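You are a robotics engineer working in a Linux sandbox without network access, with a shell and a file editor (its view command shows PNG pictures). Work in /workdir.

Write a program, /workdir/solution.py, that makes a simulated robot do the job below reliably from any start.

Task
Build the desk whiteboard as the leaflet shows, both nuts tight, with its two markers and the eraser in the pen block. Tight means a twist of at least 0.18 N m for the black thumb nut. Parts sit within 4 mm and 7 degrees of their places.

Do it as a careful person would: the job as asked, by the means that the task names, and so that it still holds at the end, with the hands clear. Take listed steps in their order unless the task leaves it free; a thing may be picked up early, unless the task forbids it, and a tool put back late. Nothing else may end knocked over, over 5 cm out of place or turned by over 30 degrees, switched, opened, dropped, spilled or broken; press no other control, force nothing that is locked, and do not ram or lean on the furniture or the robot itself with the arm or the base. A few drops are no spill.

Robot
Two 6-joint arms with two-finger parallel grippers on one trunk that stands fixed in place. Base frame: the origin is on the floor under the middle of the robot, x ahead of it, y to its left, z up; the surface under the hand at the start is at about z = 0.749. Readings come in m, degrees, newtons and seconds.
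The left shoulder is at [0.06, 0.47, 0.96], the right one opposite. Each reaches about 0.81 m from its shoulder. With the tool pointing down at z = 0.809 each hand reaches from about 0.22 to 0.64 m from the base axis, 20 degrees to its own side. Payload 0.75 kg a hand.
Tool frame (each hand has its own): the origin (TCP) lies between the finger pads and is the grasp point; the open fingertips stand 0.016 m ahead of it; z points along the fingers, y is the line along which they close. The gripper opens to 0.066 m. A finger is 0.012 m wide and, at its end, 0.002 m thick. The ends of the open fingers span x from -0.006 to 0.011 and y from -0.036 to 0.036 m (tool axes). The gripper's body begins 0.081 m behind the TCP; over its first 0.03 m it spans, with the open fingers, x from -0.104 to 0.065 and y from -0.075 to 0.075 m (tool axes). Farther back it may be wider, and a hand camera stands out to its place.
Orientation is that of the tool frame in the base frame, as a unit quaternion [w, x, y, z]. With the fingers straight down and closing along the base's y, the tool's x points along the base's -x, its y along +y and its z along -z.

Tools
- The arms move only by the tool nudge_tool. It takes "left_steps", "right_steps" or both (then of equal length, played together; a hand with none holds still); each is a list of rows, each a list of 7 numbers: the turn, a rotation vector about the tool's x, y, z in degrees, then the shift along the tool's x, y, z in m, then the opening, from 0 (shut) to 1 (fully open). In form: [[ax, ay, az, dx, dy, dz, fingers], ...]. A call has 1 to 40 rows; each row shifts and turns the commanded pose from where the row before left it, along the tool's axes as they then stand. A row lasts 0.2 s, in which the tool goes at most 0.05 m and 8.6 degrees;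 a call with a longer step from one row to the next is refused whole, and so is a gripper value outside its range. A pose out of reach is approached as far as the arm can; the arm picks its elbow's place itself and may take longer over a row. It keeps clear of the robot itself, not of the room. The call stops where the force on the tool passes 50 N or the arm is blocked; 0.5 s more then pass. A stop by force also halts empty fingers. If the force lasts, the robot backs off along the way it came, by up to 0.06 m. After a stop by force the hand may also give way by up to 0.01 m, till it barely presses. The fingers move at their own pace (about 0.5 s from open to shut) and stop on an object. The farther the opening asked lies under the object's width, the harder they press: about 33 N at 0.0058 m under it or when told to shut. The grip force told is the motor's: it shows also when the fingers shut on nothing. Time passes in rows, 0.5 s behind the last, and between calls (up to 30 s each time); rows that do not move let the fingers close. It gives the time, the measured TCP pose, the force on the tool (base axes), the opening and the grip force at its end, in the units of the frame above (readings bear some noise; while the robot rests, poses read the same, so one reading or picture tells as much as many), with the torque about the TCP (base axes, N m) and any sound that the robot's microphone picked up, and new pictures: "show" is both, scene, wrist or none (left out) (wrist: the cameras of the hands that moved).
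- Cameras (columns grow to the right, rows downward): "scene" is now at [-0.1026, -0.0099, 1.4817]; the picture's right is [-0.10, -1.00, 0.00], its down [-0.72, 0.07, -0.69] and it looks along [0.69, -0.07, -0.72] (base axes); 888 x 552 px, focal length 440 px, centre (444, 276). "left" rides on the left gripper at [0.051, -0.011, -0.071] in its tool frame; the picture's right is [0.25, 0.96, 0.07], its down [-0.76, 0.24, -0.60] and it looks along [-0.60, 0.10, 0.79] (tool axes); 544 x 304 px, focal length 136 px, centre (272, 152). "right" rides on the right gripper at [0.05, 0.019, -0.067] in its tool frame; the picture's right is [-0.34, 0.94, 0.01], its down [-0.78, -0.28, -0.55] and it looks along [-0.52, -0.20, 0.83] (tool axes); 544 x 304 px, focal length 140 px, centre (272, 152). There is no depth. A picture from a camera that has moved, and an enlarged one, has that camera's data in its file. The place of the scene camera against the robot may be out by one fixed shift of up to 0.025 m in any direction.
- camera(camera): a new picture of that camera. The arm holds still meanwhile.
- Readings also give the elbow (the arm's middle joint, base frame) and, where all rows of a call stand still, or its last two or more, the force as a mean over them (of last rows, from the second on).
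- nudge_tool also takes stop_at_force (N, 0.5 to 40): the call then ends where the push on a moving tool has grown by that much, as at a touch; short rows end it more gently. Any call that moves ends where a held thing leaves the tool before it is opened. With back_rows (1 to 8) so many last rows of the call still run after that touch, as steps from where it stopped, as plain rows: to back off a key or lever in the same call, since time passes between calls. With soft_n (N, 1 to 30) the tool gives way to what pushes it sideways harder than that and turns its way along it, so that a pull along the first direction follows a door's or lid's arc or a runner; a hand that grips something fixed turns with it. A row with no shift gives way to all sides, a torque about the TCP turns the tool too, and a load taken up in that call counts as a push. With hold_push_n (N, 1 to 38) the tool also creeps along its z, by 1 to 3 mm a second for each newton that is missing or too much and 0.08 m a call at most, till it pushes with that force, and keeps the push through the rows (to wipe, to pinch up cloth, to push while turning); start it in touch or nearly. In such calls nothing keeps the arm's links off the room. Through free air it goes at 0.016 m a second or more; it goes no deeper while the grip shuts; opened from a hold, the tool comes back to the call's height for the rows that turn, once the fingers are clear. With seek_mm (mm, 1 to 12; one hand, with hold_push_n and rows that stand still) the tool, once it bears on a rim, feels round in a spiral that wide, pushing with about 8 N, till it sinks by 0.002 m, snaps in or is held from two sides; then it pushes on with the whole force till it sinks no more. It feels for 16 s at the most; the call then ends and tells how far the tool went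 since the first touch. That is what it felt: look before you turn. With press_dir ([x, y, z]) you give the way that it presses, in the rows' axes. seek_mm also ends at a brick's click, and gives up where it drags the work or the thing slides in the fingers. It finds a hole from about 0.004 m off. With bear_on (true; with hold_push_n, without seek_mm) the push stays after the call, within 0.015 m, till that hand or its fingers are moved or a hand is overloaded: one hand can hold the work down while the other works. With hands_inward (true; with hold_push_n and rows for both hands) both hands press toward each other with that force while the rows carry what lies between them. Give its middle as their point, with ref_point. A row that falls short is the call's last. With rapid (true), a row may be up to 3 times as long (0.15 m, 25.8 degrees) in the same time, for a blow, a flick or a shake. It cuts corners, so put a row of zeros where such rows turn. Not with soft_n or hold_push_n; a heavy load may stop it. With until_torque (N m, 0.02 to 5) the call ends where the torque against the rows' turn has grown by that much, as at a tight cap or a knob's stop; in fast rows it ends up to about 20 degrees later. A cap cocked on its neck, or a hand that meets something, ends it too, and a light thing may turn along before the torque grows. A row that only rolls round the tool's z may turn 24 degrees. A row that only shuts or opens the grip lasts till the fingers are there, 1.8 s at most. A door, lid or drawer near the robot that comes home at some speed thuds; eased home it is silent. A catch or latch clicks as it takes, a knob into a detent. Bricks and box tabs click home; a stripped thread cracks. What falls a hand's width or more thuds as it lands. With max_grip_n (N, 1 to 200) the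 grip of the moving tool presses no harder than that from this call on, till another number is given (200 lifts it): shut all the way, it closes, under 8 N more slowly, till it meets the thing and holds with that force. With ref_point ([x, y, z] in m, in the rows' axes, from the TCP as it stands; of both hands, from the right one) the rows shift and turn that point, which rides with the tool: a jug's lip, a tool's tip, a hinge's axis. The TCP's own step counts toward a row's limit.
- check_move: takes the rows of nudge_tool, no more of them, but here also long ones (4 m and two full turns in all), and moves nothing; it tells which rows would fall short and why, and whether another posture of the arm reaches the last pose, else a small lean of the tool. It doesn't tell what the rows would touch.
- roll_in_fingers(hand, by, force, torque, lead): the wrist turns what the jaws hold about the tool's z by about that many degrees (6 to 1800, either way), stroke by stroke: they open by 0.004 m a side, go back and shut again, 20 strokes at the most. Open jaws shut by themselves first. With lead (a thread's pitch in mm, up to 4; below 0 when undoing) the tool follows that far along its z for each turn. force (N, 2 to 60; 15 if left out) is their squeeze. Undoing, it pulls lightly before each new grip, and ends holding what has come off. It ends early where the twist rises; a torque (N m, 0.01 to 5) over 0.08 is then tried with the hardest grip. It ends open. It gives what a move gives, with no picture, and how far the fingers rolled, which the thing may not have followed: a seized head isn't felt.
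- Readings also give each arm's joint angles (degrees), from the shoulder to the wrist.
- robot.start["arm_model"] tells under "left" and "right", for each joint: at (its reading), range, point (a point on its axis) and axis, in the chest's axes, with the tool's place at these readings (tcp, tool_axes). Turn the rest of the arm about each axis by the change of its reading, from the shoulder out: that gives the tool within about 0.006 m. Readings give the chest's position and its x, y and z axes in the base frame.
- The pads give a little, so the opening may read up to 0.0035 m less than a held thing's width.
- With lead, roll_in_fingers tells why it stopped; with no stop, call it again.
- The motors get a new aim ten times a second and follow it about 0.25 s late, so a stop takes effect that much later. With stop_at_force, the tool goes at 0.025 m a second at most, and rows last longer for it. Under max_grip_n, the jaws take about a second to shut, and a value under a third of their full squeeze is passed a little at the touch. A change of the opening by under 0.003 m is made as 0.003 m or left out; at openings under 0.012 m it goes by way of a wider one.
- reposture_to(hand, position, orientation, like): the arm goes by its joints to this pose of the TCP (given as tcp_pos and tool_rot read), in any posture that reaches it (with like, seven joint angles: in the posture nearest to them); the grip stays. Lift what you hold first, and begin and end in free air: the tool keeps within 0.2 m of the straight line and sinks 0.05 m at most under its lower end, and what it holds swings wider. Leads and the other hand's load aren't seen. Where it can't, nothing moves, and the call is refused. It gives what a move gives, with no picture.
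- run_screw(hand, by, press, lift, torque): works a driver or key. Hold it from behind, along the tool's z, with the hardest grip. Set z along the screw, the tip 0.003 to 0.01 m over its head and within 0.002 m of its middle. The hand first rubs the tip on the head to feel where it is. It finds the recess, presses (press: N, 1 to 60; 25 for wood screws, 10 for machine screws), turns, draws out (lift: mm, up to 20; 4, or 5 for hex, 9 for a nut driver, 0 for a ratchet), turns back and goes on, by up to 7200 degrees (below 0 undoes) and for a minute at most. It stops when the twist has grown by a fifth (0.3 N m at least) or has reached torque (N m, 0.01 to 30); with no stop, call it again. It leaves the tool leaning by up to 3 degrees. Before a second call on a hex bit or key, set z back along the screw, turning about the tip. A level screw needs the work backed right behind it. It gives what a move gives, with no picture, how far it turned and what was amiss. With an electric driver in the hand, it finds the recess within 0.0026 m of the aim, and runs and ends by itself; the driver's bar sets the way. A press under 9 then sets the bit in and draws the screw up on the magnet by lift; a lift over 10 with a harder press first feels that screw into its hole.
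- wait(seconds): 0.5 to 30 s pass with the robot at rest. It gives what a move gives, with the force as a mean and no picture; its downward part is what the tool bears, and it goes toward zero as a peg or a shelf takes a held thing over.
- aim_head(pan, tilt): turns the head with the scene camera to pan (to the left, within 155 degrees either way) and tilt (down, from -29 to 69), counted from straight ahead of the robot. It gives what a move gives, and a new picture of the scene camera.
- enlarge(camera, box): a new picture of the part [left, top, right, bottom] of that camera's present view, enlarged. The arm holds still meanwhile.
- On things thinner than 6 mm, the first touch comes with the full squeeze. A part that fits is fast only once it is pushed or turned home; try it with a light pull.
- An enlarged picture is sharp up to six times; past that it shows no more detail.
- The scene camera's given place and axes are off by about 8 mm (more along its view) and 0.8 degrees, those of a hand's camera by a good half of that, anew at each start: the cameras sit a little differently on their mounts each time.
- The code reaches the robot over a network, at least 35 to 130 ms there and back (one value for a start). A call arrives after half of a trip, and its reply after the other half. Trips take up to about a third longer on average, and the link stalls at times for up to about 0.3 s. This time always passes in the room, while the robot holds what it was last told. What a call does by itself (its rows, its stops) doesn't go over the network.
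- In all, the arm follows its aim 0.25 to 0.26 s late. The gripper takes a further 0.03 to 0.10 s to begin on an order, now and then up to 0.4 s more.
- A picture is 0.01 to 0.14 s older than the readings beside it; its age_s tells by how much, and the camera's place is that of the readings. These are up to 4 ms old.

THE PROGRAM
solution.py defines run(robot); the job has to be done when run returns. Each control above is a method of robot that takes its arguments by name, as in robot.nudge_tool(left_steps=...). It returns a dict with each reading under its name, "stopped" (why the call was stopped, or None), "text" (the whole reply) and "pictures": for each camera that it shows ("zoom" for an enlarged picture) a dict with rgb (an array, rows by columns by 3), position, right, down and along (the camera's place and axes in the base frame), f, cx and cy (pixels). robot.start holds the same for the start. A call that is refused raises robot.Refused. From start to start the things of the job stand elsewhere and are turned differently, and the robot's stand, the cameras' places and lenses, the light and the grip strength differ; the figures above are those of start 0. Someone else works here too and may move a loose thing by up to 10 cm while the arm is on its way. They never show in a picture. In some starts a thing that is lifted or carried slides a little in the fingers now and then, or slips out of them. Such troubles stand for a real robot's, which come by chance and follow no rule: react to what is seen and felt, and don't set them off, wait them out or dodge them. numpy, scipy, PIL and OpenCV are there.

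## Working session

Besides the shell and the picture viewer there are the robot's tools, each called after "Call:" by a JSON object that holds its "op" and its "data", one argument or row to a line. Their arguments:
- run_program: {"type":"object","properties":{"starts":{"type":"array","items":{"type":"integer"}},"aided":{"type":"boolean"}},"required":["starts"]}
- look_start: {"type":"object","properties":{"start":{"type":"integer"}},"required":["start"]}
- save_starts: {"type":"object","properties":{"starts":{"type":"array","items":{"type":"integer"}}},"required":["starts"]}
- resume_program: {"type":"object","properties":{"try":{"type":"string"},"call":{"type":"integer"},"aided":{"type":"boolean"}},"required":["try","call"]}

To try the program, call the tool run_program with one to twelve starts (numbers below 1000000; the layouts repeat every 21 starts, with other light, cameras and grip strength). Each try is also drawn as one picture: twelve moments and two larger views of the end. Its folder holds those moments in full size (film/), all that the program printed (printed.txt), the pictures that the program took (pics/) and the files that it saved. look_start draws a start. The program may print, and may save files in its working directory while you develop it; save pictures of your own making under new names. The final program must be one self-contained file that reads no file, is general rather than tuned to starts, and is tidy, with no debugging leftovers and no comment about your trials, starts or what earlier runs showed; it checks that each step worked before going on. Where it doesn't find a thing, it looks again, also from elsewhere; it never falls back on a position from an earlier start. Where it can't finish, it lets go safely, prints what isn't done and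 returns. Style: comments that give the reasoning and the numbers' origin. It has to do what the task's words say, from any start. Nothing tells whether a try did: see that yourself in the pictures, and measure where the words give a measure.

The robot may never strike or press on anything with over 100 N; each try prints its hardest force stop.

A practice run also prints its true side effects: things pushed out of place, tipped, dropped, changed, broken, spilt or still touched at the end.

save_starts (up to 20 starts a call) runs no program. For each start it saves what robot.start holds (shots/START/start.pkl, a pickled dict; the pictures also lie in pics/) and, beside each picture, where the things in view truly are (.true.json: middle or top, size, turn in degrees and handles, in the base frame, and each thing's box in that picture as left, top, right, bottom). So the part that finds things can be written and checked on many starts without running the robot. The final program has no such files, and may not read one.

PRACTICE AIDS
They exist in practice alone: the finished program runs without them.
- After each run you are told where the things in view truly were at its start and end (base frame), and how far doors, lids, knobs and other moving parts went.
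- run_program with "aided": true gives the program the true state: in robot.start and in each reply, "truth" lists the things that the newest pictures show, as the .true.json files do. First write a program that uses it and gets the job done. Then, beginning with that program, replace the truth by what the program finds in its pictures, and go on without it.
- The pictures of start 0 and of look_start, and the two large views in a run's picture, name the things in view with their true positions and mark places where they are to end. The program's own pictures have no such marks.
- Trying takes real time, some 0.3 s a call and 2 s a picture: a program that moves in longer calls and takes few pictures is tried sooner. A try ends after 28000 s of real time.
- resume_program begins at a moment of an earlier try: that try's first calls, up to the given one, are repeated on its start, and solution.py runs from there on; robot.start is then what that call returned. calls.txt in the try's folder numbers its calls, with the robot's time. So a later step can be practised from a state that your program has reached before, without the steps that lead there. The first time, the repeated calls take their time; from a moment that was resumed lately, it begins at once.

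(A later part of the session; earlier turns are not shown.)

Call:
{"op": "run_program", "data": {
  "starts": [42,43,44,45,46,47,48,49,50,51],
  "aided": true
}}

```text
start 42: the program ran to its end; ended at 109 s after 90 calls; force stops 0; side effects: none; picture: runs/023_start42/film.png
truly, at the start (base frame, m): grooved post middle [0.455, 0.257, 0.866], turned -174.0 degrees; grooved post middle [0.388, 0.223, 0.866], turned -11.0 degrees; cross rail middle [0.363, 0.188, 0.775], turned -170.0 degrees; cork strip middle [0.423, -0.363, 0.775], turned -157.0 degrees; cross rail middle [0.381, 0.136, 0.775], turned -174.0 degrees; white panel middle [0.44, -0.421, 0.81], turned -158.0 degrees; top bar middle [0.379, 0.1, 0.774], turned -177.0 degrees; yellow sign middle [0.26, -0.253, 0.776], turned 83.0 degrees; pen block middle [0.278, -0.087, 0.772], turned -112.0 degrees; slim blue marker middle [0.234, 0.233, 0.817], turned 133.0 degrees; slim red marker middle [0.298, 0.24, 0.817], turned 20.0 degrees; green eraser middle [0.349, -0.234, 0.774], turned -154.0 degrees; black thumb nut middle [0.526, -0.278, 0.765], turned -33.0 degrees; framing board middle [0.394, -0.098, 0.767], turned -84.0 degrees; memo board foot middle [0.453, -0.091, 0.779], turned -84.0 degrees; whiteboard leaflet middle [0.715, 0.045, 0.882], turned -84.0 degrees
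truly, at the end (base frame, m): grooved post middle [0.455, 0.257, 0.866], turned -174.0 degrees; grooved post middle [0.388, 0.223, 0.866], turned -11.0 degrees; cross rail middle [0.363, 0.188, 0.775], turned -170.0 degrees; cork strip middle [0.423, -0.363, 0.775], turned -157.0 degrees; cross rail middle [0.381, 0.136, 0.775], turned -174.0 degrees; white panel middle [0.44, -0.421, 0.81], turned -158.0 degrees; top bar middle [0.379, 0.1, 0.774], turned -177.0 degrees; yellow sign middle [0.26, -0.253, 0.776], turned 83.0 degrees; pen block middle [0.278, -0.087, 0.772], turned -112.0 degrees; slim blue marker middle [0.234, 0.233, 0.817], turned 133.0 degrees; slim red marker middle [0.298, 0.24, 0.817], turned 20.0 degrees; green eraser middle [0.349, -0.234, 0.774], turned -154.0 degrees; black thumb nut middle [0.526, -0.278, 0.765], turned -33.0 degrees; plus key middle [0.389, 0.669, 0.765], slid to -0.0 (shut 0.0, open 0.002); minus key middle [0.414, 0.674, 0.765], slid to -0.0 (shut 0.0, open 0.002); times key middle [0.438, 0.678, 0.765], slid to -0.0 (shut 0.0, open 0.002)
truly, parts that move: plus key slides from 0 (shut) to 2 (open) mm: -0 at the start, -0 to -0 on the way, -0 at the end; minus key slides from 0 (shut) to 2 (open) mm: -0 at the start, -0 to -0 on the way, -0 at the end; times key slides from 0 (shut) to 2 (open) mm: -0 at the start, -0 to -0 on the way, -0 at the end

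start 43: the program ran to its end; ended at 103 s after 90 calls; force stops 0; side effects: none; picture: runs/023_start43/film.png
truly, at the start (base frame, m): grooved post middle [0.583, 0.321, 0.854], turned 177.0 degrees; grooved post middle [0.533, 0.315, 0.854], turned 179.0 degrees; cross rail middle [0.525, 0.256, 0.767], turned 1.0 degrees; cork strip middle [0.502, -0.267, 0.768], turned 179.0 degrees; cross rail middle [0.524, 0.212, 0.767], turned -177.0 degrees; white panel middle [0.49, -0.328, 0.801], turned 17.0 degrees; top bar middle [0.518, 0.177, 0.766], turned -174.0 degrees; yellow sign middle [0.561, -0.397, 0.76], turned 22.0 degrees; pen block middle [0.403, 0.007, 0.765], turned 100.0 degrees; slim blue marker middle [0.397, 0.318, 0.808], turned -75.0 degrees; slim red marker middle [0.458, 0.316, 0.808], turned 166.0 degrees; green eraser middle [0.588, -0.216, 0.766], turned 119.0 degrees; black thumb nut middle [0.46, -0.072, 0.758], turned 75.0 degrees; black thumb nut middle [0.471, 0.034, 0.758], turned -40.0 degrees; framing board middle [0.508, -0.014, 0.76], turned -91.0 degrees; memo board foot middle [0.564, -0.015, 0.771], turned -91.0 degrees
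truly, at the end (base frame, m): grooved post middle [0.583, 0.321, 0.854], turned 177.0 degrees; grooved post middle [0.533, 0.315, 0.854], turned 179.0 degrees; cross rail middle [0.525, 0.256, 0.767], turned 1.0 degrees; cork strip middle [0.502, -0.267, 0.768], turned 179.0 degrees; cross rail middle [0.524, 0.212, 0.767], turned -177.0 degrees; white panel middle [0.49, -0.328, 0.801], turned 17.0 degrees; top bar middle [0.518, 0.177, 0.766], turned -174.0 degrees; yellow sign middle [0.561, -0.397, 0.76], turned 22.0 degrees; pen block middle [0.403, 0.007, 0.765], turned 100.0 degrees; slim blue marker middle [0.397, 0.318, 0.808], turned -75.0 degrees; slim red marker middle [0.458, 0.316, 0.808], turned 166.0 degrees; green eraser middle [0.588, -0.216, 0.766], turned 119.0 degrees; black thumb nut middle [0.46, -0.072, 0.758], turned 75.0 degrees; black thumb nut middle [0.471, 0.034, 0.758], turned -40.0 degrees

start 44: the program ran to its end; ended at 113 s after 90 calls; force stops 0; side effects: none; picture: runs/023_start44/film.png
truly, at the start (base frame, m): grooved post middle [0.506, 0.294, 0.86], turned -172.0 degrees; grooved post middle [0.45, 0.27, 0.86], turned 179.0 degrees; cross rail middle [0.433, 0.229, 0.772], turned -173.0 degrees; cork strip middle [0.448, -0.299, 0.772], turned -179.0 degrees; cross rail middle [0.437, 0.189, 0.772], turned 10.0 degrees; white panel middle [0.449, -0.362, 0.806], turned 160.0 degrees; top bar middle [0.447, 0.142, 0.771], turned -165.0 degrees; yellow sign middle [0.314, -0.16, 0.768], turned -2.0 degrees; pen block middle [0.315, 0.012, 0.769], turned -70.0 degrees; slim blue marker middle [0.315, 0.292, 0.813], turned 53.0 degrees; slim red marker middle [0.378, 0.293, 0.813], turned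 145.0 degrees; green eraser middle [0.366, -0.392, 0.771], turned -174.0 degrees; black thumb nut middle [0.383, -0.158, 0.763], turned 69.0 degrees; black thumb nut middle [0.511, -0.245, 0.763], turned -31.0 degrees; framing board middle [0.442, -0.041, 0.765], turned -89.0 degrees; memo board foot middle [0.5, -0.039, 0.776], turned -89.0 degrees
truly, at the end (base frame, m): grooved post middle [0.506, 0.294, 0.86], turned -172.0 degrees; grooved post middle [0.45, 0.27, 0.86], turned 179.0 degrees; cross rail middle [0.433, 0.229, 0.772], turned -173.0 degrees; cork strip middle [0.448, -0.299, 0.772], turned -179.0 degrees; cross rail middle [0.437, 0.189, 0.772], turned 10.0 degrees; white panel middle [0.449, -0.362, 0.806], turned 160.0 degrees; top bar middle [0.447, 0.142, 0.771], turned -165.0 degrees; yellow sign middle [0.314, -0.16, 0.768], turned -2.0 degrees; pen block middle [0.315, 0.012, 0.769], turned -70.0 degrees; slim blue marker middle [0.315, 0.292, 0.813], turned 53.0 degrees; slim red marker middle [0.378, 0.293, 0.813], turned 145.0 degrees; green eraser middle [0.366, -0.392, 0.771], turned -174.0 degrees; black thumb nut middle [0.383, -0.158, 0.763], turned 69.0 degrees; black thumb nut middle [0.511, -0.245, 0.763], turned -31.0 degrees; small whiteboard middle [0.595, 0.504, 0.751], turned -108.0 degrees

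start 45: the program ran to its end; ended at 105 s after 90 calls; force stops 0; side effects: none; picture: runs/023_start45/film.png
truly, at the start (base frame, m): grooved post middle [0.546, 0.376, 0.866], turned 178.0 degrees; grooved post middle [0.466, 0.379, 0.866], turned -91.0 degrees; cross rail middle [0.441, 0.333, 0.774], turned 175.0 degrees; cork strip middle [0.416, -0.228, 0.775], turned -158.0 degrees; cross rail middle [0.449, 0.289, 0.774], turned 177.0 degrees; white panel middle [0.422, -0.3, 0.81], turned 178.0 degrees; top bar middle [0.441, 0.221, 0.773], turned 178.0 degrees; yellow sign middle [0.3, -0.063, 0.775], turned -134.0 degrees; pen block middle [0.337, 0.097, 0.771], turned -69.0 degrees; slim blue marker middle [0.322, 0.384, 0.817], turned 76.0 degrees; slim red marker middle [0.387, 0.382, 0.817], turned -85.0 degrees; green eraser middle [0.494, -0.34, 0.773], turned -5.0 degrees; black thumb nut middle [0.245, -0.178, 0.761], turned 88.0 degrees; black thumb nut middle [0.568, -0.144, 0.765], turned 175.0 degrees; framing board middle [0.434, 0.033, 0.767], turned -92.0 degrees; memo board foot middle [0.494, 0.03, 0.778], turned -92.0 degrees
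truly, at the end (base frame, m): grooved post middle [0.546, 0.376, 0.866], turned 178.0 degrees; grooved post middle [0.466, 0.379, 0.866], turned -91.0 degrees; cross rail middle [0.441, 0.333, 0.774], turned 175.0 degrees; cork strip middle [0.416, -0.228, 0.775], turned -158.0 degrees; cross rail middle [0.449, 0.289, 0.774], turned 177.0 degrees; white panel middle [0.422, -0.3, 0.81], turned 178.0 degrees; top bar middle [0.441, 0.221, 0.773], turned 178.0 degrees; yellow sign middle [0.3, -0.063, 0.775], turned -134.0 degrees; pen block middle [0.337, 0.097, 0.771], turned -69.0 degrees; slim blue marker middle [0.322, 0.384, 0.817], turned 76.0 degrees; slim red marker middle [0.387, 0.382, 0.817], turned -85.0 degrees; green eraser middle [0.494, -0.34, 0.773], turned -5.0 degrees; black thumb nut middle [0.245, -0.178, 0.761], turned 88.0 degrees; black thumb nut middle [0.568, -0.144, 0.765], turned 175.0 degrees

start 46: the program ran to its end; ended at 118 s after 86 calls; force stops 0; side effects: none; picture: runs/023_start46/film.png
truly, at the start (base frame, m): grooved post middle [0.466, 0.411, 0.858], turned -92.0 degrees; grooved post middle [0.391, 0.428, 0.858], turned -85.0 degrees; cross rail middle [0.387, 0.364, 0.772], turned -169.0 degrees; cork strip middle [0.435, -0.145, 0.773], turned -174.0 degrees; cross rail middle [0.379, 0.319, 0.772], turned -169.0 degrees; white panel middle [0.442, -0.205, 0.805], turned 173.0 degrees; top bar middle [0.4, 0.282, 0.772], turned -169.0 degrees; yellow sign middle [0.388, -0.098, 0.773], turned -82.0 degrees; pen block middle [0.315, 0.1, 0.77], turned 92.0 degrees; slim blue marker middle [0.317, 0.419, 0.812], turned -157.0 degrees; slim red marker middle [0.258, 0.413, 0.812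], turned 164.0 degrees; green eraser middle [0.276, -0.186, 0.769], turned -141.0 degrees; black thumb nut middle [0.25, 0.042, 0.755], turned -61.0 degrees; black thumb nut middle [0.513, -0.072, 0.764], turned 87.0 degrees; framing board middle [0.408, 0.104, 0.766], turned -84.0 degrees; memo board foot middle [0.463, 0.11, 0.776], turned -84.0 degrees
truly, at the end (base frame, m): grooved post middle [0.466, 0.411, 0.858], turned -92.0 degrees; grooved post middle [0.391, 0.428, 0.858], turned -85.0 degrees; cross rail middle [0.387, 0.364, 0.772], turned -169.0 degrees; cork strip middle [0.435, -0.145, 0.773], turned -174.0 degrees; cross rail middle [0.379, 0.319, 0.772], turned -169.0 degrees; white panel middle [0.442, -0.205, 0.805], turned 173.0 degrees; top bar middle [0.4, 0.282, 0.772], turned -169.0 degrees; yellow sign middle [0.388, -0.098, 0.773], turned -82.0 degrees; pen block middle [0.315, 0.1, 0.77], turned 92.0 degrees; slim blue marker middle [0.317, 0.419, 0.812], turned -157.0 degrees; slim red marker middle [0.258, 0.413, 0.812], turned 164.0 degrees; green eraser middle [0.276, -0.186, 0.769], turned -141.0 degrees; black thumb nut middle [0.25, 0.042, 0.755], turned -61.0 degrees; black thumb nut middle [0.513, -0.072, 0.764], turned 87.0 degrees; small whiteboard middle [0.543, 0.662, 0.752], turned -81.0 degrees

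start 47: the program ran to its end; ended at 105 s after 88 calls; force stops 0; side effects: none; picture: runs/023_start47/film.png
truly, at the start (base frame, m): grooved post middle [0.592, 0.335, 0.859], turned 176.0 degrees; grooved post middle [0.512, 0.34, 0.859], turned 175.0 degrees; cross rail middle [0.488, 0.292, 0.768], turned 180.0 degrees; cork strip middle [0.461, -0.272, 0.768], turned -164.0 degrees; cross rail middle [0.486, 0.232, 0.768], turned 1.0 degrees; white panel middle [0.451, -0.337, 0.803], turned 176.0 degrees; top bar middle [0.497, 0.182, 0.767], turned -169.0 degrees; yellow sign middle [0.52, -0.297, 0.769], turned 175.0 degrees; pen block middle [0.316, 0.042, 0.765], turned -95.0 degrees; slim blue marker middle [0.369, 0.348, 0.81], turned 80.0 degrees; slim red marker middle [0.433, 0.344, 0.81], turned -84.0 degrees; green eraser middle [0.4, -0.13, 0.767], turned -31.0 degrees; black thumb nut middle [0.48, -0.228, 0.758], turned 9.0 degrees; black thumb nut middle [0.43, 0.092, 0.758], turned 130.0 degrees; framing board middle [0.471, -0.005, 0.76], turned -94.0 degrees; memo board foot middle [0.531, -0.009, 0.772], turned -94.0 degrees
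truly, at the end (base frame, m): grooved post middle [0.592, 0.335, 0.859], turned 176.0 degrees; grooved post middle [0.512, 0.34, 0.859], turned 175.0 degrees; cross rail middle [0.488, 0.292, 0.768], turned 180.0 degrees; cork strip middle [0.461, -0.272, 0.768], turned -164.0 degrees; cross rail middle [0.486, 0.232, 0.768], turned 1.0 degrees; white panel middle [0.451, -0.337, 0.803], turned 176.0 degrees; top bar middle [0.497, 0.182, 0.767], turned -169.0 degrees; yellow sign middle [0.52, -0.297, 0.769], turned 175.0 degrees; pen block middle [0.316, 0.042, 0.765], turned -95.0 degrees; slim blue marker middle [0.369, 0.348, 0.81], turned 80.0 degrees; slim red marker middle [0.433, 0.344, 0.81], turned -84.0 degrees; green eraser middle [0.4, -0.13, 0.767], turned -31.0 degrees; black thumb nut middle [0.48, -0.228, 0.758], turned 9.0 degrees; black thumb nut middle [0.43, 0.092, 0.758], turned 130.0 degrees

start 48: the program ran to its end; ended at 113 s after 92 calls; force stops 0; side effects: none; picture: runs/023_start48/film.png
truly, at the start (base frame, m): grooved post middle [0.533, 0.448, 0.858], turned -171.0 degrees; grooved post middle [0.455, 0.441, 0.858], turned 91.0 degrees; cross rail middle [0.434, 0.386, 0.767], turned 7.0 degrees; cork strip middle [0.488, -0.171, 0.767], turned -175.0 degrees; cross rail middle [0.458, 0.325, 0.767], turned -170.0 degrees; white panel middle [0.494, -0.234, 0.802], turned -175.0 degrees; top bar middle [0.444, 0.286, 0.766], turned -173.0 degrees; yellow sign middle [0.641, -0.174, 0.756], turned -51.0 degrees; pen block middle [0.35, 0.129, 0.764], turned 89.0 degrees; slim blue marker middle [0.312, 0.428, 0.809], turned 120.0 degrees; slim red marker middle [0.376, 0.434, 0.809], turned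 161.0 degrees; green eraser middle [0.519, -0.107, 0.766], turned 46.0 degrees; black thumb nut middle [0.35, 0.0, 0.758], turned -67.0 degrees; black thumb nut middle [0.441, -0.011, 0.758], turned 53.0 degrees; framing board middle [0.465, 0.095, 0.76], turned -85.0 degrees; memo board foot middle [0.524, 0.1, 0.771], turned -85.0 degrees
truly, at the end (base frame, m): grooved post middle [0.533, 0.448, 0.858], turned -171.0 degrees; grooved post middle [0.455, 0.441, 0.858], turned 91.0 degrees; cross rail middle [0.434, 0.386, 0.767], turned 7.0 degrees; cork strip middle [0.488, -0.171, 0.767], turned -175.0 degrees; cross rail middle [0.458, 0.325, 0.767], turned -170.0 degrees; white panel middle [0.494, -0.234, 0.802], turned -175.0 degrees; top bar middle [0.444, 0.286, 0.766], turned -173.0 degrees; yellow sign middle [0.641, -0.174, 0.756], turned -51.0 degrees; pen block middle [0.35, 0.129, 0.764], turned 89.0 degrees; slim blue marker middle [0.312, 0.428, 0.809], turned 120.0 degrees; slim red marker middle [0.376, 0.434, 0.809], turned 161.0 degrees; green eraser middle [0.519, -0.107, 0.766], turned 46.0 degrees; black thumb nut middle [0.35, 0.0, 0.758], turned -67.0 degrees; black thumb nut middle [0.441, -0.011, 0.758], turned 53.0 degrees

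start 49: the program ran to its end; ended at 123 s after 89 calls; force stops 0; side effects: none; picture: runs/023_start49/film.png
truly, at the start (base frame, m): grooved post middle [0.581, 0.335, 0.853], turned 107.0 degrees; grooved post middle [0.508, 0.357, 0.853], turned -176.0 degrees; cross rail middle [0.492, 0.299, 0.765], turned -176.0 degrees; cork strip middle [0.532, -0.217, 0.766], turned -177.0 degrees; cross rail middle [0.485, 0.258, 0.765], turned -169.0 degrees; white panel middle [0.53, -0.296, 0.799], turned 23.0 degrees; top bar middle [0.492, 0.203, 0.764], turned -167.0 degrees; yellow sign middle [0.399, -0.147, 0.77], turned 94.0 degrees; pen block middle [0.381, 0.024, 0.762], turned 111.0 degrees; slim blue marker middle [0.432, 0.352, 0.806], turned 46.0 degrees; slim red marker middle [0.37, 0.348, 0.806], turned 144.0 degrees; green eraser middle [0.693, -0.182, 0.761], turned -40.0 degrees; black thumb nut middle [0.495, -0.183, 0.756], turned 102.0 degrees; black thumb nut middle [0.435, -0.139, 0.756], turned 177.0 degrees; framing board middle [0.51, 0.023, 0.758], turned -86.0 degrees; memo board foot middle [0.567, 0.026, 0.769], turned -86.0 degrees
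truly, at the end (base frame, m): grooved post middle [0.581, 0.335, 0.853], turned 107.0 degrees; grooved post middle [0.508, 0.357, 0.853], turned -176.0 degrees; cross rail middle [0.492, 0.299, 0.765], turned -176.0 degrees; cork strip middle [0.532, -0.217, 0.766], turned -177.0 degrees; cross rail middle [0.485, 0.258, 0.765], turned -169.0 degrees; white panel middle [0.53, -0.296, 0.799], turned 23.0 degrees; top bar middle [0.492, 0.203, 0.764], turned -167.0 degrees; yellow sign middle [0.399, -0.147, 0.77], turned 94.0 degrees; pen block middle [0.381, 0.024, 0.762], turned 111.0 degrees; slim blue marker middle [0.432, 0.352, 0.806], turned 46.0 degrees; slim red marker middle [0.37, 0.348, 0.806], turned 144.0 degrees; green eraser middle [0.693, -0.182, 0.761], turned -40.0 degrees; black thumb nut middle [0.495, -0.183, 0.756], turned 102.0 degrees; black thumb nut middle [0.435, -0.139, 0.756], turned 177.0 degrees

start 50: the program ran to its end; ended at 121 s after 89 calls; force stops 0; side effects: none; picture: runs/023_start50/film.png
truly, at the start (base frame, m): grooved post middle [0.511, 0.18, 0.866], turned 174.0 degrees; grooved post middle [0.432, 0.188, 0.866], turned 174.0 degrees; cross rail middle [0.406, 0.13, 0.774], turned 163.0 degrees; cork strip middle [0.351, -0.426, 0.774], turned 174.0 degrees; cross rail middle [0.408, 0.083, 0.774], turned -9.0 degrees; white panel middle [0.344, -0.491, 0.809], turned 174.0 degrees; top bar middle [0.409, 0.022, 0.773], turned 179.0 degrees; yellow sign middle [0.33, -0.097, 0.775], turned -86.0 degrees; pen block middle [0.281, -0.123, 0.771], turned 84.0 degrees; slim blue marker middle [0.352, 0.196, 0.817], turned -72.0 degrees; slim red marker middle [0.288, 0.202, 0.817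], turned 151.0 degrees; green eraser middle [0.292, -0.374, 0.773], turned -43.0 degrees; black thumb nut middle [0.514, -0.28, 0.764], turned 138.0 degrees; black thumb nut middle [0.318, -0.222, 0.764], turned -16.0 degrees; framing board middle [0.377, -0.158, 0.766], turned -96.0 degrees; memo board foot middle [0.437, -0.164, 0.778], turned -96.0 degrees
truly, at the end (base frame, m): grooved post middle [0.511, 0.18, 0.866], turned 174.0 degrees; grooved post middle [0.432, 0.188, 0.866], turned 174.0 degrees; cross rail middle [0.406, 0.13, 0.774], turned 163.0 degrees; cork strip middle [0.351, -0.426, 0.774], turned 174.0 degrees; cross rail middle [0.408, 0.083, 0.774], turned -9.0 degrees; white panel middle [0.344, -0.491, 0.809], turned 174.0 degrees; top bar middle [0.409, 0.022, 0.773], turned 179.0 degrees; yellow sign middle [0.33, -0.097, 0.775], turned -86.0 degrees; pen block middle [0.281, -0.123, 0.771], turned 84.0 degrees; slim blue marker middle [0.352, 0.196, 0.817], turned -72.0 degrees; slim red marker middle [0.288, 0.202, 0.817], turned 151.0 degrees; green eraser middle [0.292, -0.374, 0.773], turned -43.0 degrees; black thumb nut middle [0.514, -0.28, 0.764], turned 138.0 degrees; black thumb nut middle [0.318, -0.222, 0.764], turned -16.0 degrees
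truly, parts that move: plus key slides from 0 (shut) to 2 (open) mm: -0 at the start, -0 to -0 on the way, -0 at the end; equals key slides from 0 (shut) to 2 (open) mm: -0 at the start, -0 to -0 on the way, -0 at the end

start 51: the program ran to its end; ended at 95 s after 88 calls; force stops 0; side effects: none; picture: runs/023_start51/film.png
truly, at the start (base frame, m): grooved post middle [0.498, 0.289, 0.861], turned 98.0 degrees; grooved post middle [0.419, 0.282, 0.861], turned -175.0 degrees; cross rail middle [0.393, 0.219, 0.769], turned 9.0 degrees; cork strip middle [0.47, -0.324, 0.77], turned -160.0 degrees; cross rail middle [0.409, 0.172, 0.769], turned -175.0 degrees; white panel middle [0.459, -0.395, 0.805], turned -175.0 degrees; top bar middle [0.413, 0.123, 0.768], turned -175.0 degrees; pen block middle [0.377, -0.083, 0.766], turned -87.0 degrees; slim blue marker middle [0.276, 0.27, 0.812], turned -56.0 degrees; slim red marker middle [0.34, 0.276, 0.812], turned -145.0 degrees; green eraser middle [0.279, -0.136, 0.768], turned 71.0 degrees; black thumb nut middle [0.327, -0.16, 0.76], turned -120.0 degrees; black thumb nut middle [0.6, -0.215, 0.76], turned 44.0 degrees; framing board middle [0.43, -0.065, 0.762], turned -85.0 degrees; memo board foot middle [0.489, -0.06, 0.773], turned -85.0 degrees; whiteboard leaflet middle [0.737, 0.033, 0.876], turned -80.0 degrees
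truly, at the end (base frame, m): grooved post middle [0.498, 0.289, 0.861], turned 98.0 degrees; grooved post middle [0.419, 0.282, 0.861], turned -175.0 degrees; cross rail middle [0.393, 0.219, 0.769], turned 9.0 degrees; cork strip middle [0.47, -0.324, 0.77], turned -160.0 degrees; cross rail middle [0.409, 0.172, 0.769], turned -175.0 degrees; white panel middle [0.459, -0.395, 0.805], turned -175.0 degrees; top bar middle [0.413, 0.123, 0.768], turned -175.0 degrees; yellow sign middle [0.458, -0.422, 0.77], turned -165.0 degrees; pen block middle [0.377, -0.083, 0.766], turned -87.0 degrees; slim blue marker middle [0.276, 0.27, 0.812], turned -56.0 degrees; slim red marker middle [0.34, 0.276, 0.812], turned -145.0 degrees; green eraser middle [0.279, -0.136, 0.768], turned 71.0 degrees; black thumb nut middle [0.327, -0.16, 0.76], turned -120.0 degrees; black thumb nut middle [0.6, -0.215, 0.76], turned 44.0 degrees; small whiteboard middle [0.558, 0.5, 0.747], turned -77.0 degrees
truly, parts that move: plus key slides from 0 (shut) to 2 (open) mm: -0 at the start, -0 to -0 on the way, -0 at the end; minus key slides from 0 (shut) to 2 (open) mm: -0 at the start, -0 to -0 on the way, -0 at the end
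```

Call:
{"op": "run_program", "data": {
  "starts": [52,53,54,55,56,57,58,59,60,61],
  "aided": true
}}

```text
start 52: the program ran to its end; ended at 114 s after 90 calls; force stops 0; side effects: none; picture: runs/024_start52/film.png
truly, at the start (base frame, m): grooved post middle [0.567, 0.329, 0.864], turned -6.0 degrees; grooved post middle [0.466, 0.336, 0.864], turned -169.0 degrees; cross rail middle [0.46, 0.303, 0.774], turned 179.0 degrees; cork strip middle [0.413, -0.244, 0.778], turned 174.0 degrees; cross rail middle [0.464, 0.244, 0.777], turned 167.0 degrees; white panel middle [0.423, -0.302, 0.811], turned -169.0 degrees; top bar middle [0.464, 0.177, 0.776], turned 179.0 degrees; yellow sign middle [0.343, -0.123, 0.778], turned -126.0 degrees; pen block middle [0.338, 0.044, 0.774], turned 74.0 degrees; slim blue marker middle [0.416, 0.344, 0.818], turned 104.0 degrees; slim red marker middle [0.355, 0.35, 0.818], turned 43.0 degrees; green eraser middle [0.246, -0.221, 0.768], turned 90.0 degrees; black thumb nut middle [0.399, -0.022, 0.768], turned 175.0 degrees; black thumb nut middle [0.263, -0.053, 0.76], turned 170.0 degrees; framing board middle [0.439, 0.009, 0.77], turned -96.0 degrees; memo board foot middle [0.496, 0.004, 0.781], turned -96.0 degrees
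truly, at the end (base frame, m): grooved post middle [0.567, 0.329, 0.864], turned -6.0 degrees; grooved post middle [0.466, 0.336, 0.864], turned -169.0 degrees; cross rail middle [0.46, 0.303, 0.774], turned 179.0 degrees; cork strip middle [0.413, -0.244, 0.778], turned 174.0 degrees; cross rail middle [0.464, 0.244, 0.777], turned 167.0 degrees; white panel middle [0.423, -0.302, 0.811], turned -169.0 degrees; top bar middle [0.464, 0.177, 0.776], turned 179.0 degrees; yellow sign middle [0.343, -0.123, 0.778], turned -126.0 degrees; pen block middle [0.338, 0.044, 0.774], turned 74.0 degrees; slim blue marker middle [0.416, 0.344, 0.818], turned 104.0 degrees; slim red marker middle [0.355, 0.35, 0.818], turned 43.0 degrees; green eraser middle [0.246, -0.221, 0.768], turned 90.0 degrees; black thumb nut middle [0.399, -0.022, 0.768], turned 175.0 degrees; black thumb nut middle [0.263, -0.053, 0.76], turned 170.0 degrees

start 53: the program ran to its end; ended at 118 s after 89 calls; force stops 0; side effects: none; picture: runs/024_start53/film.png
truly, at the start (base frame, m): grooved post middle [0.527, 0.322, 0.86], turned 1.0 degrees; grooved post middle [0.448, 0.316, 0.86], turned -176.0 degrees; cross rail middle [0.434, 0.271, 0.769], turned -176.0 degrees; cork strip middle [0.475, -0.296, 0.769], turned -176.0 degrees; cross rail middle [0.439, 0.217, 0.769], turned 1.0 degrees; white panel middle [0.48, -0.36, 0.804], turned 4.0 degrees; top bar middle [0.441, 0.144, 0.768], turned -176.0 degrees; yellow sign middle [0.379, 0.018, 0.77], turned 94.0 degrees; pen block middle [0.422, -0.053, 0.766], turned -86.0 degrees; slim blue marker middle [0.369, 0.31, 0.811], turned -12.0 degrees; slim red marker middle [0.305, 0.305, 0.811], turned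 130.0 degrees; green eraser middle [0.335, -0.067, 0.768], turned -178.0 degrees; black thumb nut middle [0.338, -0.337, 0.76], turned -132.0 degrees; black thumb nut middle [0.638, -0.221, 0.753], turned 139.0 degrees; framing board middle [0.455, -0.03, 0.762], turned -86.0 degrees; memo board foot middle [0.514, -0.025, 0.773], turned -86.0 degrees
truly, at the end (base frame, m): grooved post middle [0.527, 0.322, 0.86], turned 1.0 degrees; grooved post middle [0.448, 0.316, 0.86], turned -176.0 degrees; cross rail middle [0.434, 0.271, 0.769], turned -176.0 degrees; cork strip middle [0.475, -0.296, 0.769], turned -176.0 degrees; cross rail middle [0.439, 0.217, 0.769], turned 1.0 degrees; white panel middle [0.48, -0.36, 0.804], turned 4.0 degrees; top bar middle [0.441, 0.144, 0.768], turned -176.0 degrees; yellow sign middle [0.379, 0.018, 0.77], turned 94.0 degrees; pen block middle [0.422, -0.053, 0.766], turned -86.0 degrees; slim blue marker middle [0.369, 0.31, 0.811], turned -12.0 degrees; slim red marker middle [0.305, 0.305, 0.811], turned 130.0 degrees; green eraser middle [0.335, -0.067, 0.768], turned -178.0 degrees; black thumb nut middle [0.338, -0.337, 0.76], turned -132.0 degrees; black thumb nut middle [0.638, -0.221, 0.753], turned 139.0 degrees
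truly, parts that move: plus key slides from 0 (shut) to 2 (open) mm: -0 at the start, -0 to -0 on the way, -0 at the end; minus key slides from 0 (shut) to 2 (open) mm: -0 at the start, -0 to -0 on the way, -0 at the end

start 54: the program ran to its end; ended at 92 s after 88 calls; force stops 0; side effects: none; picture: runs/024_start54/film.png
truly, at the start (base frame, m): grooved post middle [0.463, 0.276, 0.867], turned -83.0 degrees; grooved post middle [0.388, 0.268, 0.867], turned 4.0 degrees; cross rail middle [0.371, 0.23, 0.776], turned 179.0 degrees; cork strip middle [0.429, -0.317, 0.78], turned 6.0 degrees; cross rail middle [0.395, 0.164, 0.78], turned -169.0 degrees; white panel middle [0.435, -0.378, 0.813], turned 166.0 degrees; top bar middle [0.379, 0.128, 0.779], turned -167.0 degrees; yellow sign middle [0.327, -0.055, 0.781], turned 76.0 degrees; pen block middle [0.233, -0.021, 0.775], turned -94.0 degrees; slim blue marker middle [0.313, 0.261, 0.82], turned 6.0 degrees; slim red marker middle [0.252, 0.254, 0.82], turned 127.0 degrees; green eraser middle [0.405, -0.447, 0.775], turned 58.0 degrees; black thumb nut middle [0.364, -0.138, 0.771], turned -7.0 degrees; black thumb nut middle [0.383, -0.234, 0.771], turned 19.0 degrees; framing board middle [0.403, -0.063, 0.773], turned -84.0 degrees; memo board foot middle [0.459, -0.057, 0.784], turned -84.0 degrees
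truly, at the end (base frame, m): grooved post middle [0.463, 0.276, 0.867], turned -83.0 degrees; grooved post middle [0.388, 0.268, 0.867], turned 4.0 degrees; cross rail middle [0.371, 0.23, 0.776], turned 179.0 degrees; cork strip middle [0.429, -0.317, 0.78], turned 6.0 degrees; cross rail middle [0.395, 0.164, 0.78], turned -169.0 degrees; white panel middle [0.435, -0.378, 0.813], turned 166.0 degrees; top bar middle [0.379, 0.128, 0.779], turned -167.0 degrees; yellow sign middle [0.327, -0.055, 0.781], turned 76.0 degrees; pen block middle [0.233, -0.021, 0.775], turned -94.0 degrees; slim blue marker middle [0.313, 0.261, 0.82], turned 6.0 degrees; slim red marker middle [0.252, 0.254, 0.82], turned 127.0 degrees; green eraser middle [0.405, -0.447, 0.775], turned 58.0 degrees; black thumb nut middle [0.364, -0.138, 0.771], turned -7.0 degrees; black thumb nut middle [0.383, -0.234, 0.771], turned 19.0 degrees; plus key middle [0.463, 0.7, 0.771], slid to -0.0 (shut 0.0, open 0.002); equals key middle [0.453, 0.727, 0.771], slid to -0.0 (shut 0.0, open 0.002)
truly, parts that move: plus key slides from 0 (shut) to 2 (open) mm: -0 at the start, -0 to -0 on the way, -0 at the end; equals key slides from 0 (shut) to 2 (open) mm: -0 at the start, -0 to -0 on the way, -0 at the end

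start 55: the program ran to its end; ended at 105 s after 90 calls; force stops 0; side effects: none; picture: runs/024_start55/film.png
truly, at the start (base frame, m): grooved post middle [0.534, 0.303, 0.874], turned -170.0 degrees; grooved post middle [0.455, 0.294, 0.874], turned -83.0 degrees; cross rail middle [0.441, 0.25, 0.779], turned -3.0 degrees; cork strip middle [0.507, -0.318, 0.783], turned -173.0 degrees; cross rail middle [0.439, 0.195, 0.783], turned 173.0 degrees; white panel middle [0.515, -0.382, 0.818], turned -173.0 degrees; top bar middle [0.451, 0.118, 0.782], turned -171.0 degrees; yellow sign middle [0.322, -0.175, 0.77], turned -139.0 degrees; pen block middle [0.359, -0.025, 0.78], turned -100.0 degrees; slim blue marker middle [0.312, 0.277, 0.825], turned 73.0 degrees; slim red marker middle [0.376, 0.284, 0.825], turned 128.0 degrees; green eraser middle [0.466, -0.243, 0.782], turned -160.0 degrees; black thumb nut middle [0.64, -0.201, 0.773], turned 76.0 degrees; framing board middle [0.476, -0.053, 0.775], turned -83.0 degrees; memo board foot middle [0.535, -0.046, 0.787], turned -83.0 degrees
truly, at the end (base frame, m): grooved post middle [0.534, 0.303, 0.874], turned -170.0 degrees; grooved post middle [0.455, 0.294, 0.874], turned -83.0 degrees; cross rail middle [0.441, 0.25, 0.779], turned -3.0 degrees; cork strip middle [0.507, -0.318, 0.783], turned -173.0 degrees; cross rail middle [0.439, 0.195, 0.783], turned 173.0 degrees; white panel middle [0.515, -0.382, 0.818], turned -173.0 degrees; top bar middle [0.451, 0.118, 0.782], turned -171.0 degrees; yellow sign middle [0.322, -0.175, 0.77], turned -139.0 degrees; pen block middle [0.359, -0.025, 0.78], turned -100.0 degrees; slim blue marker middle [0.312, 0.277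, 0.825], turned 73.0 degrees; slim red marker middle [0.376, 0.284, 0.825], turned 128.0 degrees; green eraser middle [0.466, -0.243, 0.782], turned -160.0 degrees; black thumb nut middle [0.64, -0.201, 0.773], turned 76.0 degrees; black thumb nut middle [0.458, -0.424, 0.773], turned 31.0 degrees; plus key middle [0.506, 0.711, 0.773], slid to -0.0 (shut 0.0, open 0.002); equals key middle [0.485, 0.731, 0.773], slid to -0.0 (shut 0.0, open 0.002)
truly, parts that move: plus key slides from 0 (shut) to 2 (open) mm: -0 at the start, -0 to -0 on the way, -0 at the end; equals key slides from 0 (shut) to 2 (open) mm: -0 at the start, -0 to -0 on the way, -0 at the end; zero key slides from 0 (shut) to 2 (open) mm: -0 at the start, -0 to -0 on the way, -0 at the end

start 56: the program ran to its end; ended at 109 s after 86 calls; force stops 0; side effects: none; picture: runs/024_start56/film.png
truly, at the start (base frame, m): grooved post middle [0.571, 0.266, 0.858], turned -87.0 degrees; grooved post middle [0.495, 0.261, 0.858], turned -176.0 degrees; cross rail middle [0.475, 0.217, 0.77], turned -178.0 degrees; cork strip middle [0.507, -0.35, 0.77], turned -179.0 degrees; cross rail middle [0.462, 0.168, 0.77], turned 170.0 degrees; white panel middle [0.518, -0.392, 0.804], turned -176.0 degrees; top bar middle [0.497, 0.111, 0.769], turned -178.0 degrees; yellow sign middle [0.386, -0.243, 0.775], turned 94.0 degrees; pen block middle [0.394, -0.079, 0.767], turned -71.0 degrees; slim blue marker middle [0.357, 0.253, 0.811], turned 44.0 degrees; slim red marker middle [0.418, 0.256, 0.811], turned -128.0 degrees; green eraser middle [0.623, -0.272, 0.769], turned -166.0 degrees; black thumb nut middle [0.668, -0.18, 0.754], turned -91.0 degrees; black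 thumb nut middle [0.54, -0.461, 0.752], turned -141.0 degrees; framing board middle [0.497, -0.073, 0.763], turned -86.0 degrees; memo board foot middle [0.554, -0.069, 0.774], turned -86.0 degrees
truly, at the end (base frame, m): grooved post middle [0.571, 0.266, 0.858], turned -87.0 degrees; grooved post middle [0.495, 0.261, 0.858], turned -176.0 degrees; cross rail middle [0.475, 0.217, 0.77], turned -178.0 degrees; cork strip middle [0.507, -0.35, 0.77], turned -179.0 degrees; cross rail middle [0.462, 0.168, 0.77], turned 170.0 degrees; white panel middle [0.518, -0.392, 0.804], turned -176.0 degrees; top bar middle [0.497, 0.111, 0.769], turned -178.0 degrees; yellow sign middle [0.386, -0.243, 0.775], turned 94.0 degrees; pen block middle [0.394, -0.079, 0.767], turned -71.0 degrees; slim blue marker middle [0.357, 0.253, 0.811], turned 44.0 degrees; slim red marker middle [0.418, 0.256, 0.811], turned -128.0 degrees; green eraser middle [0.623, -0.272, 0.769], turned -166.0 degrees; black thumb nut middle [0.668, -0.18, 0.754], turned -91.0 degrees; black thumb nut middle [0.54, -0.461, 0.752], turned -141.0 degrees; plus key middle [0.474, 0.753, 0.761], slid to -0.0 (shut 0.0, open 0.002); minus key middle [0.495, 0.74, 0.761], slid to -0.0 (shut 0.0, open 0.002)
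truly, parts that move: minus key slides from 0 (shut) to 2 (open) mm: -0 at the start, -0 to -0 on the way, -0 at the end; times key slides from 0 (shut) to 2 (open) mm: -0 at the start, -0 to -0 on the way, -0 at the end; plus key slides from 0 (shut) to 2 (open) mm: -0 at the start, -0 to -0 on the way, -0 at the end

start 57: the program ran to its end; ended at 98 s after 90 calls; force stops 0; side effects: none; picture: runs/024_start57/film.png
truly, at the start (base frame, m): grooved post middle [0.547, 0.4, 0.857], turned -85.0 degrees; grooved post middle [0.446, 0.401, 0.857], turned -169.0 degrees; cross rail middle [0.432, 0.339, 0.769], turned -172.0 degrees; cork strip middle [0.499, -0.196, 0.769], turned -175.0 degrees; cross rail middle [0.451, 0.278, 0.769], turned 8.0 degrees; white panel middle [0.504, -0.258, 0.802], turned -175.0 degrees; top bar middle [0.45, 0.234, 0.768], turned -171.0 degrees; yellow sign middle [0.408, -0.167, 0.77], turned -154.0 degrees; pen block middle [0.369, 0.101, 0.766], turned -78.0 degrees; slim blue marker middle [0.333, 0.383, 0.81], turned -91.0 degrees; slim red marker middle [0.395, 0.388, 0.81], turned 119.0 degrees; green eraser middle [0.428, -0.103, 0.768], turned 30.0 degrees; black thumb nut middle [0.534, -0.229, 0.76], turned 81.0 degrees; black thumb nut middle [0.426, 0.163, 0.76], turned 83.0 degrees; framing board middle [0.478, 0.06, 0.762], turned -85.0 degrees; memo board foot middle [0.535, 0.065, 0.772], turned -85.0 degrees
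truly, at the end (base frame, m): grooved post middle [0.547, 0.4, 0.857], turned -85.0 degrees; grooved post middle [0.446, 0.401, 0.857], turned -169.0 degrees; cross rail middle [0.432, 0.339, 0.769], turned -172.0 degrees; cork strip middle [0.499, -0.196, 0.769], turned -175.0 degrees; cross rail middle [0.451, 0.278, 0.769], turned 8.0 degrees; white panel middle [0.504, -0.258, 0.802], turned -175.0 degrees; top bar middle [0.45, 0.234, 0.768], turned -171.0 degrees; yellow sign middle [0.408, -0.167, 0.77], turned -154.0 degrees; pen block middle [0.369, 0.101, 0.766], turned -78.0 degrees; slim blue marker middle [0.333, 0.383, 0.81], turned -91.0 degrees; slim red marker middle [0.395, 0.388, 0.81], turned 119.0 degrees; green eraser middle [0.428, -0.103, 0.768], turned 30.0 degrees; black thumb nut middle [0.534, -0.229, 0.76], turned 81.0 degrees; black thumb nut middle [0.426, 0.163, 0.76], turned 83.0 degrees

start 58: the program ran to its end; ended at 108 s after 90 calls; force stops 0; side effects: none; picture: runs/024_start58/film.png
truly, at the start (base frame, m): grooved post middle [0.462, 0.439, 0.862], turned -82.0 degrees; grooved post middle [0.416, 0.427, 0.862], turned -174.0 degrees; cross rail middle [0.39, 0.36, 0.775], turned -171.0 degrees; cork strip middle [0.462, -0.158, 0.775], turned -174.0 degrees; cross rail middle [0.408, 0.321, 0.775], turned -174.0 degrees; white panel middle [0.469, -0.219, 0.808], turned 7.0 degrees; top bar middle [0.403, 0.281, 0.774], turned -179.0 degrees; yellow sign middle [0.365, -0.107, 0.776], turned -66.0 degrees; pen block middle [0.289, 0.112, 0.772], turned 120.0 degrees; slim blue marker middle [0.34, 0.419, 0.815], turned 137.0 degrees; slim red marker middle [0.279, 0.412, 0.815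], turned -75.0 degrees; green eraser middle [0.451, -0.124, 0.774], turned -158.0 degrees; black thumb nut middle [0.594, -0.242, 0.766], turned -108.0 degrees; black thumb nut middle [0.366, -0.256, 0.766], turned -86.0 degrees; framing board middle [0.434, 0.096, 0.768], turned -84.0 degrees; memo board foot middle [0.49, 0.102, 0.778], turned -84.0 degrees
truly, at the end (base frame, m): grooved post middle [0.462, 0.439, 0.862], turned -82.0 degrees; grooved post middle [0.416, 0.427, 0.862], turned -174.0 degrees; cross rail middle [0.39, 0.36, 0.775], turned -171.0 degrees; cork strip middle [0.462, -0.158, 0.775], turned -174.0 degrees; cross rail middle [0.408, 0.321, 0.775], turned -174.0 degrees; white panel middle [0.469, -0.219, 0.808], turned 7.0 degrees; top bar middle [0.403, 0.281, 0.774], turned -179.0 degrees; yellow sign middle [0.365, -0.107, 0.776], turned -66.0 degrees; pen block middle [0.289, 0.112, 0.772], turned 120.0 degrees; slim blue marker middle [0.34, 0.419, 0.815], turned 137.0 degrees; slim red marker middle [0.279, 0.412, 0.815], turned -75.0 degrees; green eraser middle [0.451, -0.124, 0.774], turned -158.0 degrees; black thumb nut middle [0.366, -0.256, 0.766], turned -86.0 degrees; small whiteboard middle [0.536, 0.668, 0.754], turned -138.0 degrees

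start 59: the program ran to its end; ended at 104 s after 88 calls; force stops 0; side effects: none; picture: runs/024_start59/film.png
truly, at the start (base frame, m): grooved post middle [0.575, 0.244, 0.854], turned 180.0 degrees; grooved post middle [0.499, 0.244, 0.854], turned -1.0 degrees; cross rail middle [0.464, 0.177, 0.767], turned -4.0 degrees; cork strip middle [0.461, -0.336, 0.767], turned 166.0 degrees; cross rail middle [0.48, 0.141, 0.767], turned 180.0 degrees; white panel middle [0.48, -0.402, 0.8], turned 180.0 degrees; top bar middle [0.46, 0.079, 0.766], turned -176.0 degrees; yellow sign middle [0.45, -0.282, 0.768], turned 160.0 degrees; pen block middle [0.394, -0.049, 0.764], turned -91.0 degrees; slim blue marker middle [0.362, 0.244, 0.807], turned -11.0 degrees; slim red marker middle [0.424, 0.244, 0.807], turned -80.0 degrees; green eraser middle [0.619, -0.37, 0.766], turned 82.0 degrees; black thumb nut middle [0.638, -0.209, 0.753], turned -64.0 degrees; framing board middle [0.48, -0.086, 0.76], turned -90.0 degrees; memo board foot middle [0.537, -0.086, 0.771], turned -90.0 degrees
truly, at the end (base frame, m): grooved post middle [0.575, 0.244, 0.854], turned 180.0 degrees; grooved post middle [0.499, 0.244, 0.854], turned -1.0 degrees; cross rail middle [0.464, 0.177, 0.767], turned -4.0 degrees; cork strip middle [0.461, -0.336, 0.767], turned 166.0 degrees; cross rail middle [0.48, 0.141, 0.767], turned 180.0 degrees; white panel middle [0.48, -0.402, 0.8], turned 180.0 degrees; top bar middle [0.46, 0.079, 0.766], turned -176.0 degrees; yellow sign middle [0.45, -0.282, 0.768], turned 160.0 degrees; pen block middle [0.394, -0.049, 0.764], turned -91.0 degrees; slim blue marker middle [0.362, 0.244, 0.807], turned -11.0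 degrees; slim red marker middle [0.424, 0.244, 0.807], turned -80.0 degrees; green eraser middle [0.619, -0.37, 0.766], turned 82.0 degrees; black thumb nut middle [0.638, -0.209, 0.753], turned -64.0 degrees; plus key middle [0.545, 0.69, 0.758], slid to -0.0 (shut 0.0, open 0.002); equals key middle [0.548, 0.718, 0.758], slid to -0.0 (shut 0.0, open 0.002)
truly, parts that move: plus key slides from 0 (shut) to 2 (open) mm: -0 at the start, -0 to -0 on the way, -0 at the end; minus key slides from 0 (shut) to 2 (open) mm: -0 at the start, -0 to -0 on the way, -0 at the end; equals key slides from 0 (shut) to 2 (open) mm: -0 at the start, -0 to -0 on the way, -0 at the end

start 60: the program ran to its end; ended at 103 s after 88 calls; force stops 0; side effects: none; picture: runs/024_start60/film.png
truly, at the start (base frame, m): grooved post middle [0.486, 0.329, 0.857], turned 98.0 degrees; grooved post middle [0.383, 0.316, 0.857], turned -178.0 degrees; cross rail middle [0.391, 0.264, 0.767], turned -168.0 degrees; cork strip middle [0.455, -0.28, 0.768], turned -174.0 degrees; cross rail middle [0.395, 0.225, 0.767], turned -166.0 degrees; white panel middle [0.462, -0.343, 0.802], turned -174.0 degrees; top bar middle [0.413, 0.153, 0.766], turned -172.0 degrees; yellow sign middle [0.276, -0.039, 0.757], turned -106.0 degrees; pen block middle [0.367, 0.023, 0.764], turned -86.0 degrees; slim blue marker middle [0.332, 0.312, 0.809], turned -124.0 degrees; slim red marker middle [0.269, 0.305, 0.809], turned 23.0 degrees; green eraser middle [0.307, -0.34, 0.766], turned -166.0 degrees; black thumb nut middle [0.611, -0.157, 0.749], turned -4.0 degrees; framing board middle [0.427, -0.02, 0.76], turned -84.0 degrees; memo board foot middle [0.485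, -0.013, 0.771], turned -84.0 degrees
truly, at the end (base frame, m): grooved post middle [0.486, 0.329, 0.857], turned 98.0 degrees; grooved post middle [0.383, 0.316, 0.857], turned -178.0 degrees; cross rail middle [0.391, 0.264, 0.767], turned -168.0 degrees; cork strip middle [0.455, -0.28, 0.768], turned -174.0 degrees; cross rail middle [0.395, 0.225, 0.767], turned -166.0 degrees; white panel middle [0.462, -0.343, 0.802], turned -174.0 degrees; top bar middle [0.413, 0.153, 0.766], turned -172.0 degrees; yellow sign middle [0.276, -0.039, 0.757], turned -106.0 degrees; pen block middle [0.367, 0.023, 0.764], turned -86.0 degrees; slim blue marker middle [0.332, 0.312, 0.809], turned -124.0 degrees; slim red marker middle [0.269, 0.305, 0.809], turned 23.0 degrees; green eraser middle [0.307, -0.34, 0.766], turned -166.0 degrees; black thumb nut middle [0.611, -0.157, 0.749], turned -4.0 degrees; small whiteboard middle [0.525, 0.546, 0.746], turned -77.0 degrees
truly, parts that move: plus key slides from 0 (shut) to 2 (open) mm: -0 at the start, -0 to -0 on the way, -0 at the end; minus key slides from 0 (shut) to 2 (open) mm: -0 at the start, -0 to -0 on the way, -0 at the end

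start 61: the program ran to its end; ended at 114 s after 88 calls; force stops 0; side effects: none; picture: runs/024_start61/film.png
truly, at the start (base frame, m): grooved post middle [0.639, 0.224, 0.868], turned -7.0 degrees; grooved post middle [0.561, 0.233, 0.868], turned -7.0 degrees; cross rail middle [0.519, 0.167, 0.778], turned 177.0 degrees; cork strip middle [0.477, -0.369, 0.778], turned 174.0 degrees; cross rail middle [0.53, 0.128, 0.778], turned 174.0 degrees; white panel middle [0.47, -0.433, 0.812], turned 174.0 degrees; top bar middle [0.539, 0.068, 0.777], turned 176.0 degrees; yellow sign middle [0.437, -0.392, 0.779], turned 168.0 degrees; pen block middle [0.398, -0.061, 0.775], turned -116.0 degrees; slim blue marker middle [0.42, 0.248, 0.82], turned 27.0 degrees; slim red marker middle [0.483, 0.241, 0.82], turned 10.0 degrees; green eraser middle [0.417, -0.465, 0.777], turned -131.0 degrees; black thumb nut middle [0.641, -0.407, 0.761], turned -78.0 degrees; black thumb nut middle [0.398, -0.183, 0.768], turned 172.0 degrees; framing board middle [0.505, -0.106, 0.77], turned -96.0 degrees; memo board foot middle [0.564, -0.113, 0.782], turned -96.0 degrees
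truly, at the end (base frame, m): grooved post middle [0.639, 0.224, 0.868], turned -7.0 degrees; grooved post middle [0.561, 0.233, 0.868], turned -7.0 degrees; cross rail middle [0.519, 0.167, 0.778], turned 177.0 degrees; cork strip middle [0.477, -0.369, 0.778], turned 174.0 degrees; cross rail middle [0.53, 0.128, 0.778], turned 174.0 degrees; white panel middle [0.47, -0.433, 0.812], turned 174.0 degrees; top bar middle [0.539, 0.068, 0.777], turned 176.0 degrees; yellow sign middle [0.437, -0.392, 0.779], turned 168.0 degrees; pen block middle [0.398, -0.061, 0.775], turned -116.0 degrees; slim blue marker middle [0.42, 0.248, 0.82], turned 27.0 degrees; slim red marker middle [0.483, 0.241, 0.82], turned 10.0 degrees; green eraser middle [0.417, -0.465, 0.777], turned -131.0 degrees; black thumb nut middle [0.641, -0.407, 0.761], turned -78.0 degrees; black thumb nut middle [0.398, -0.183, 0.768], turned 172.0 degrees
```

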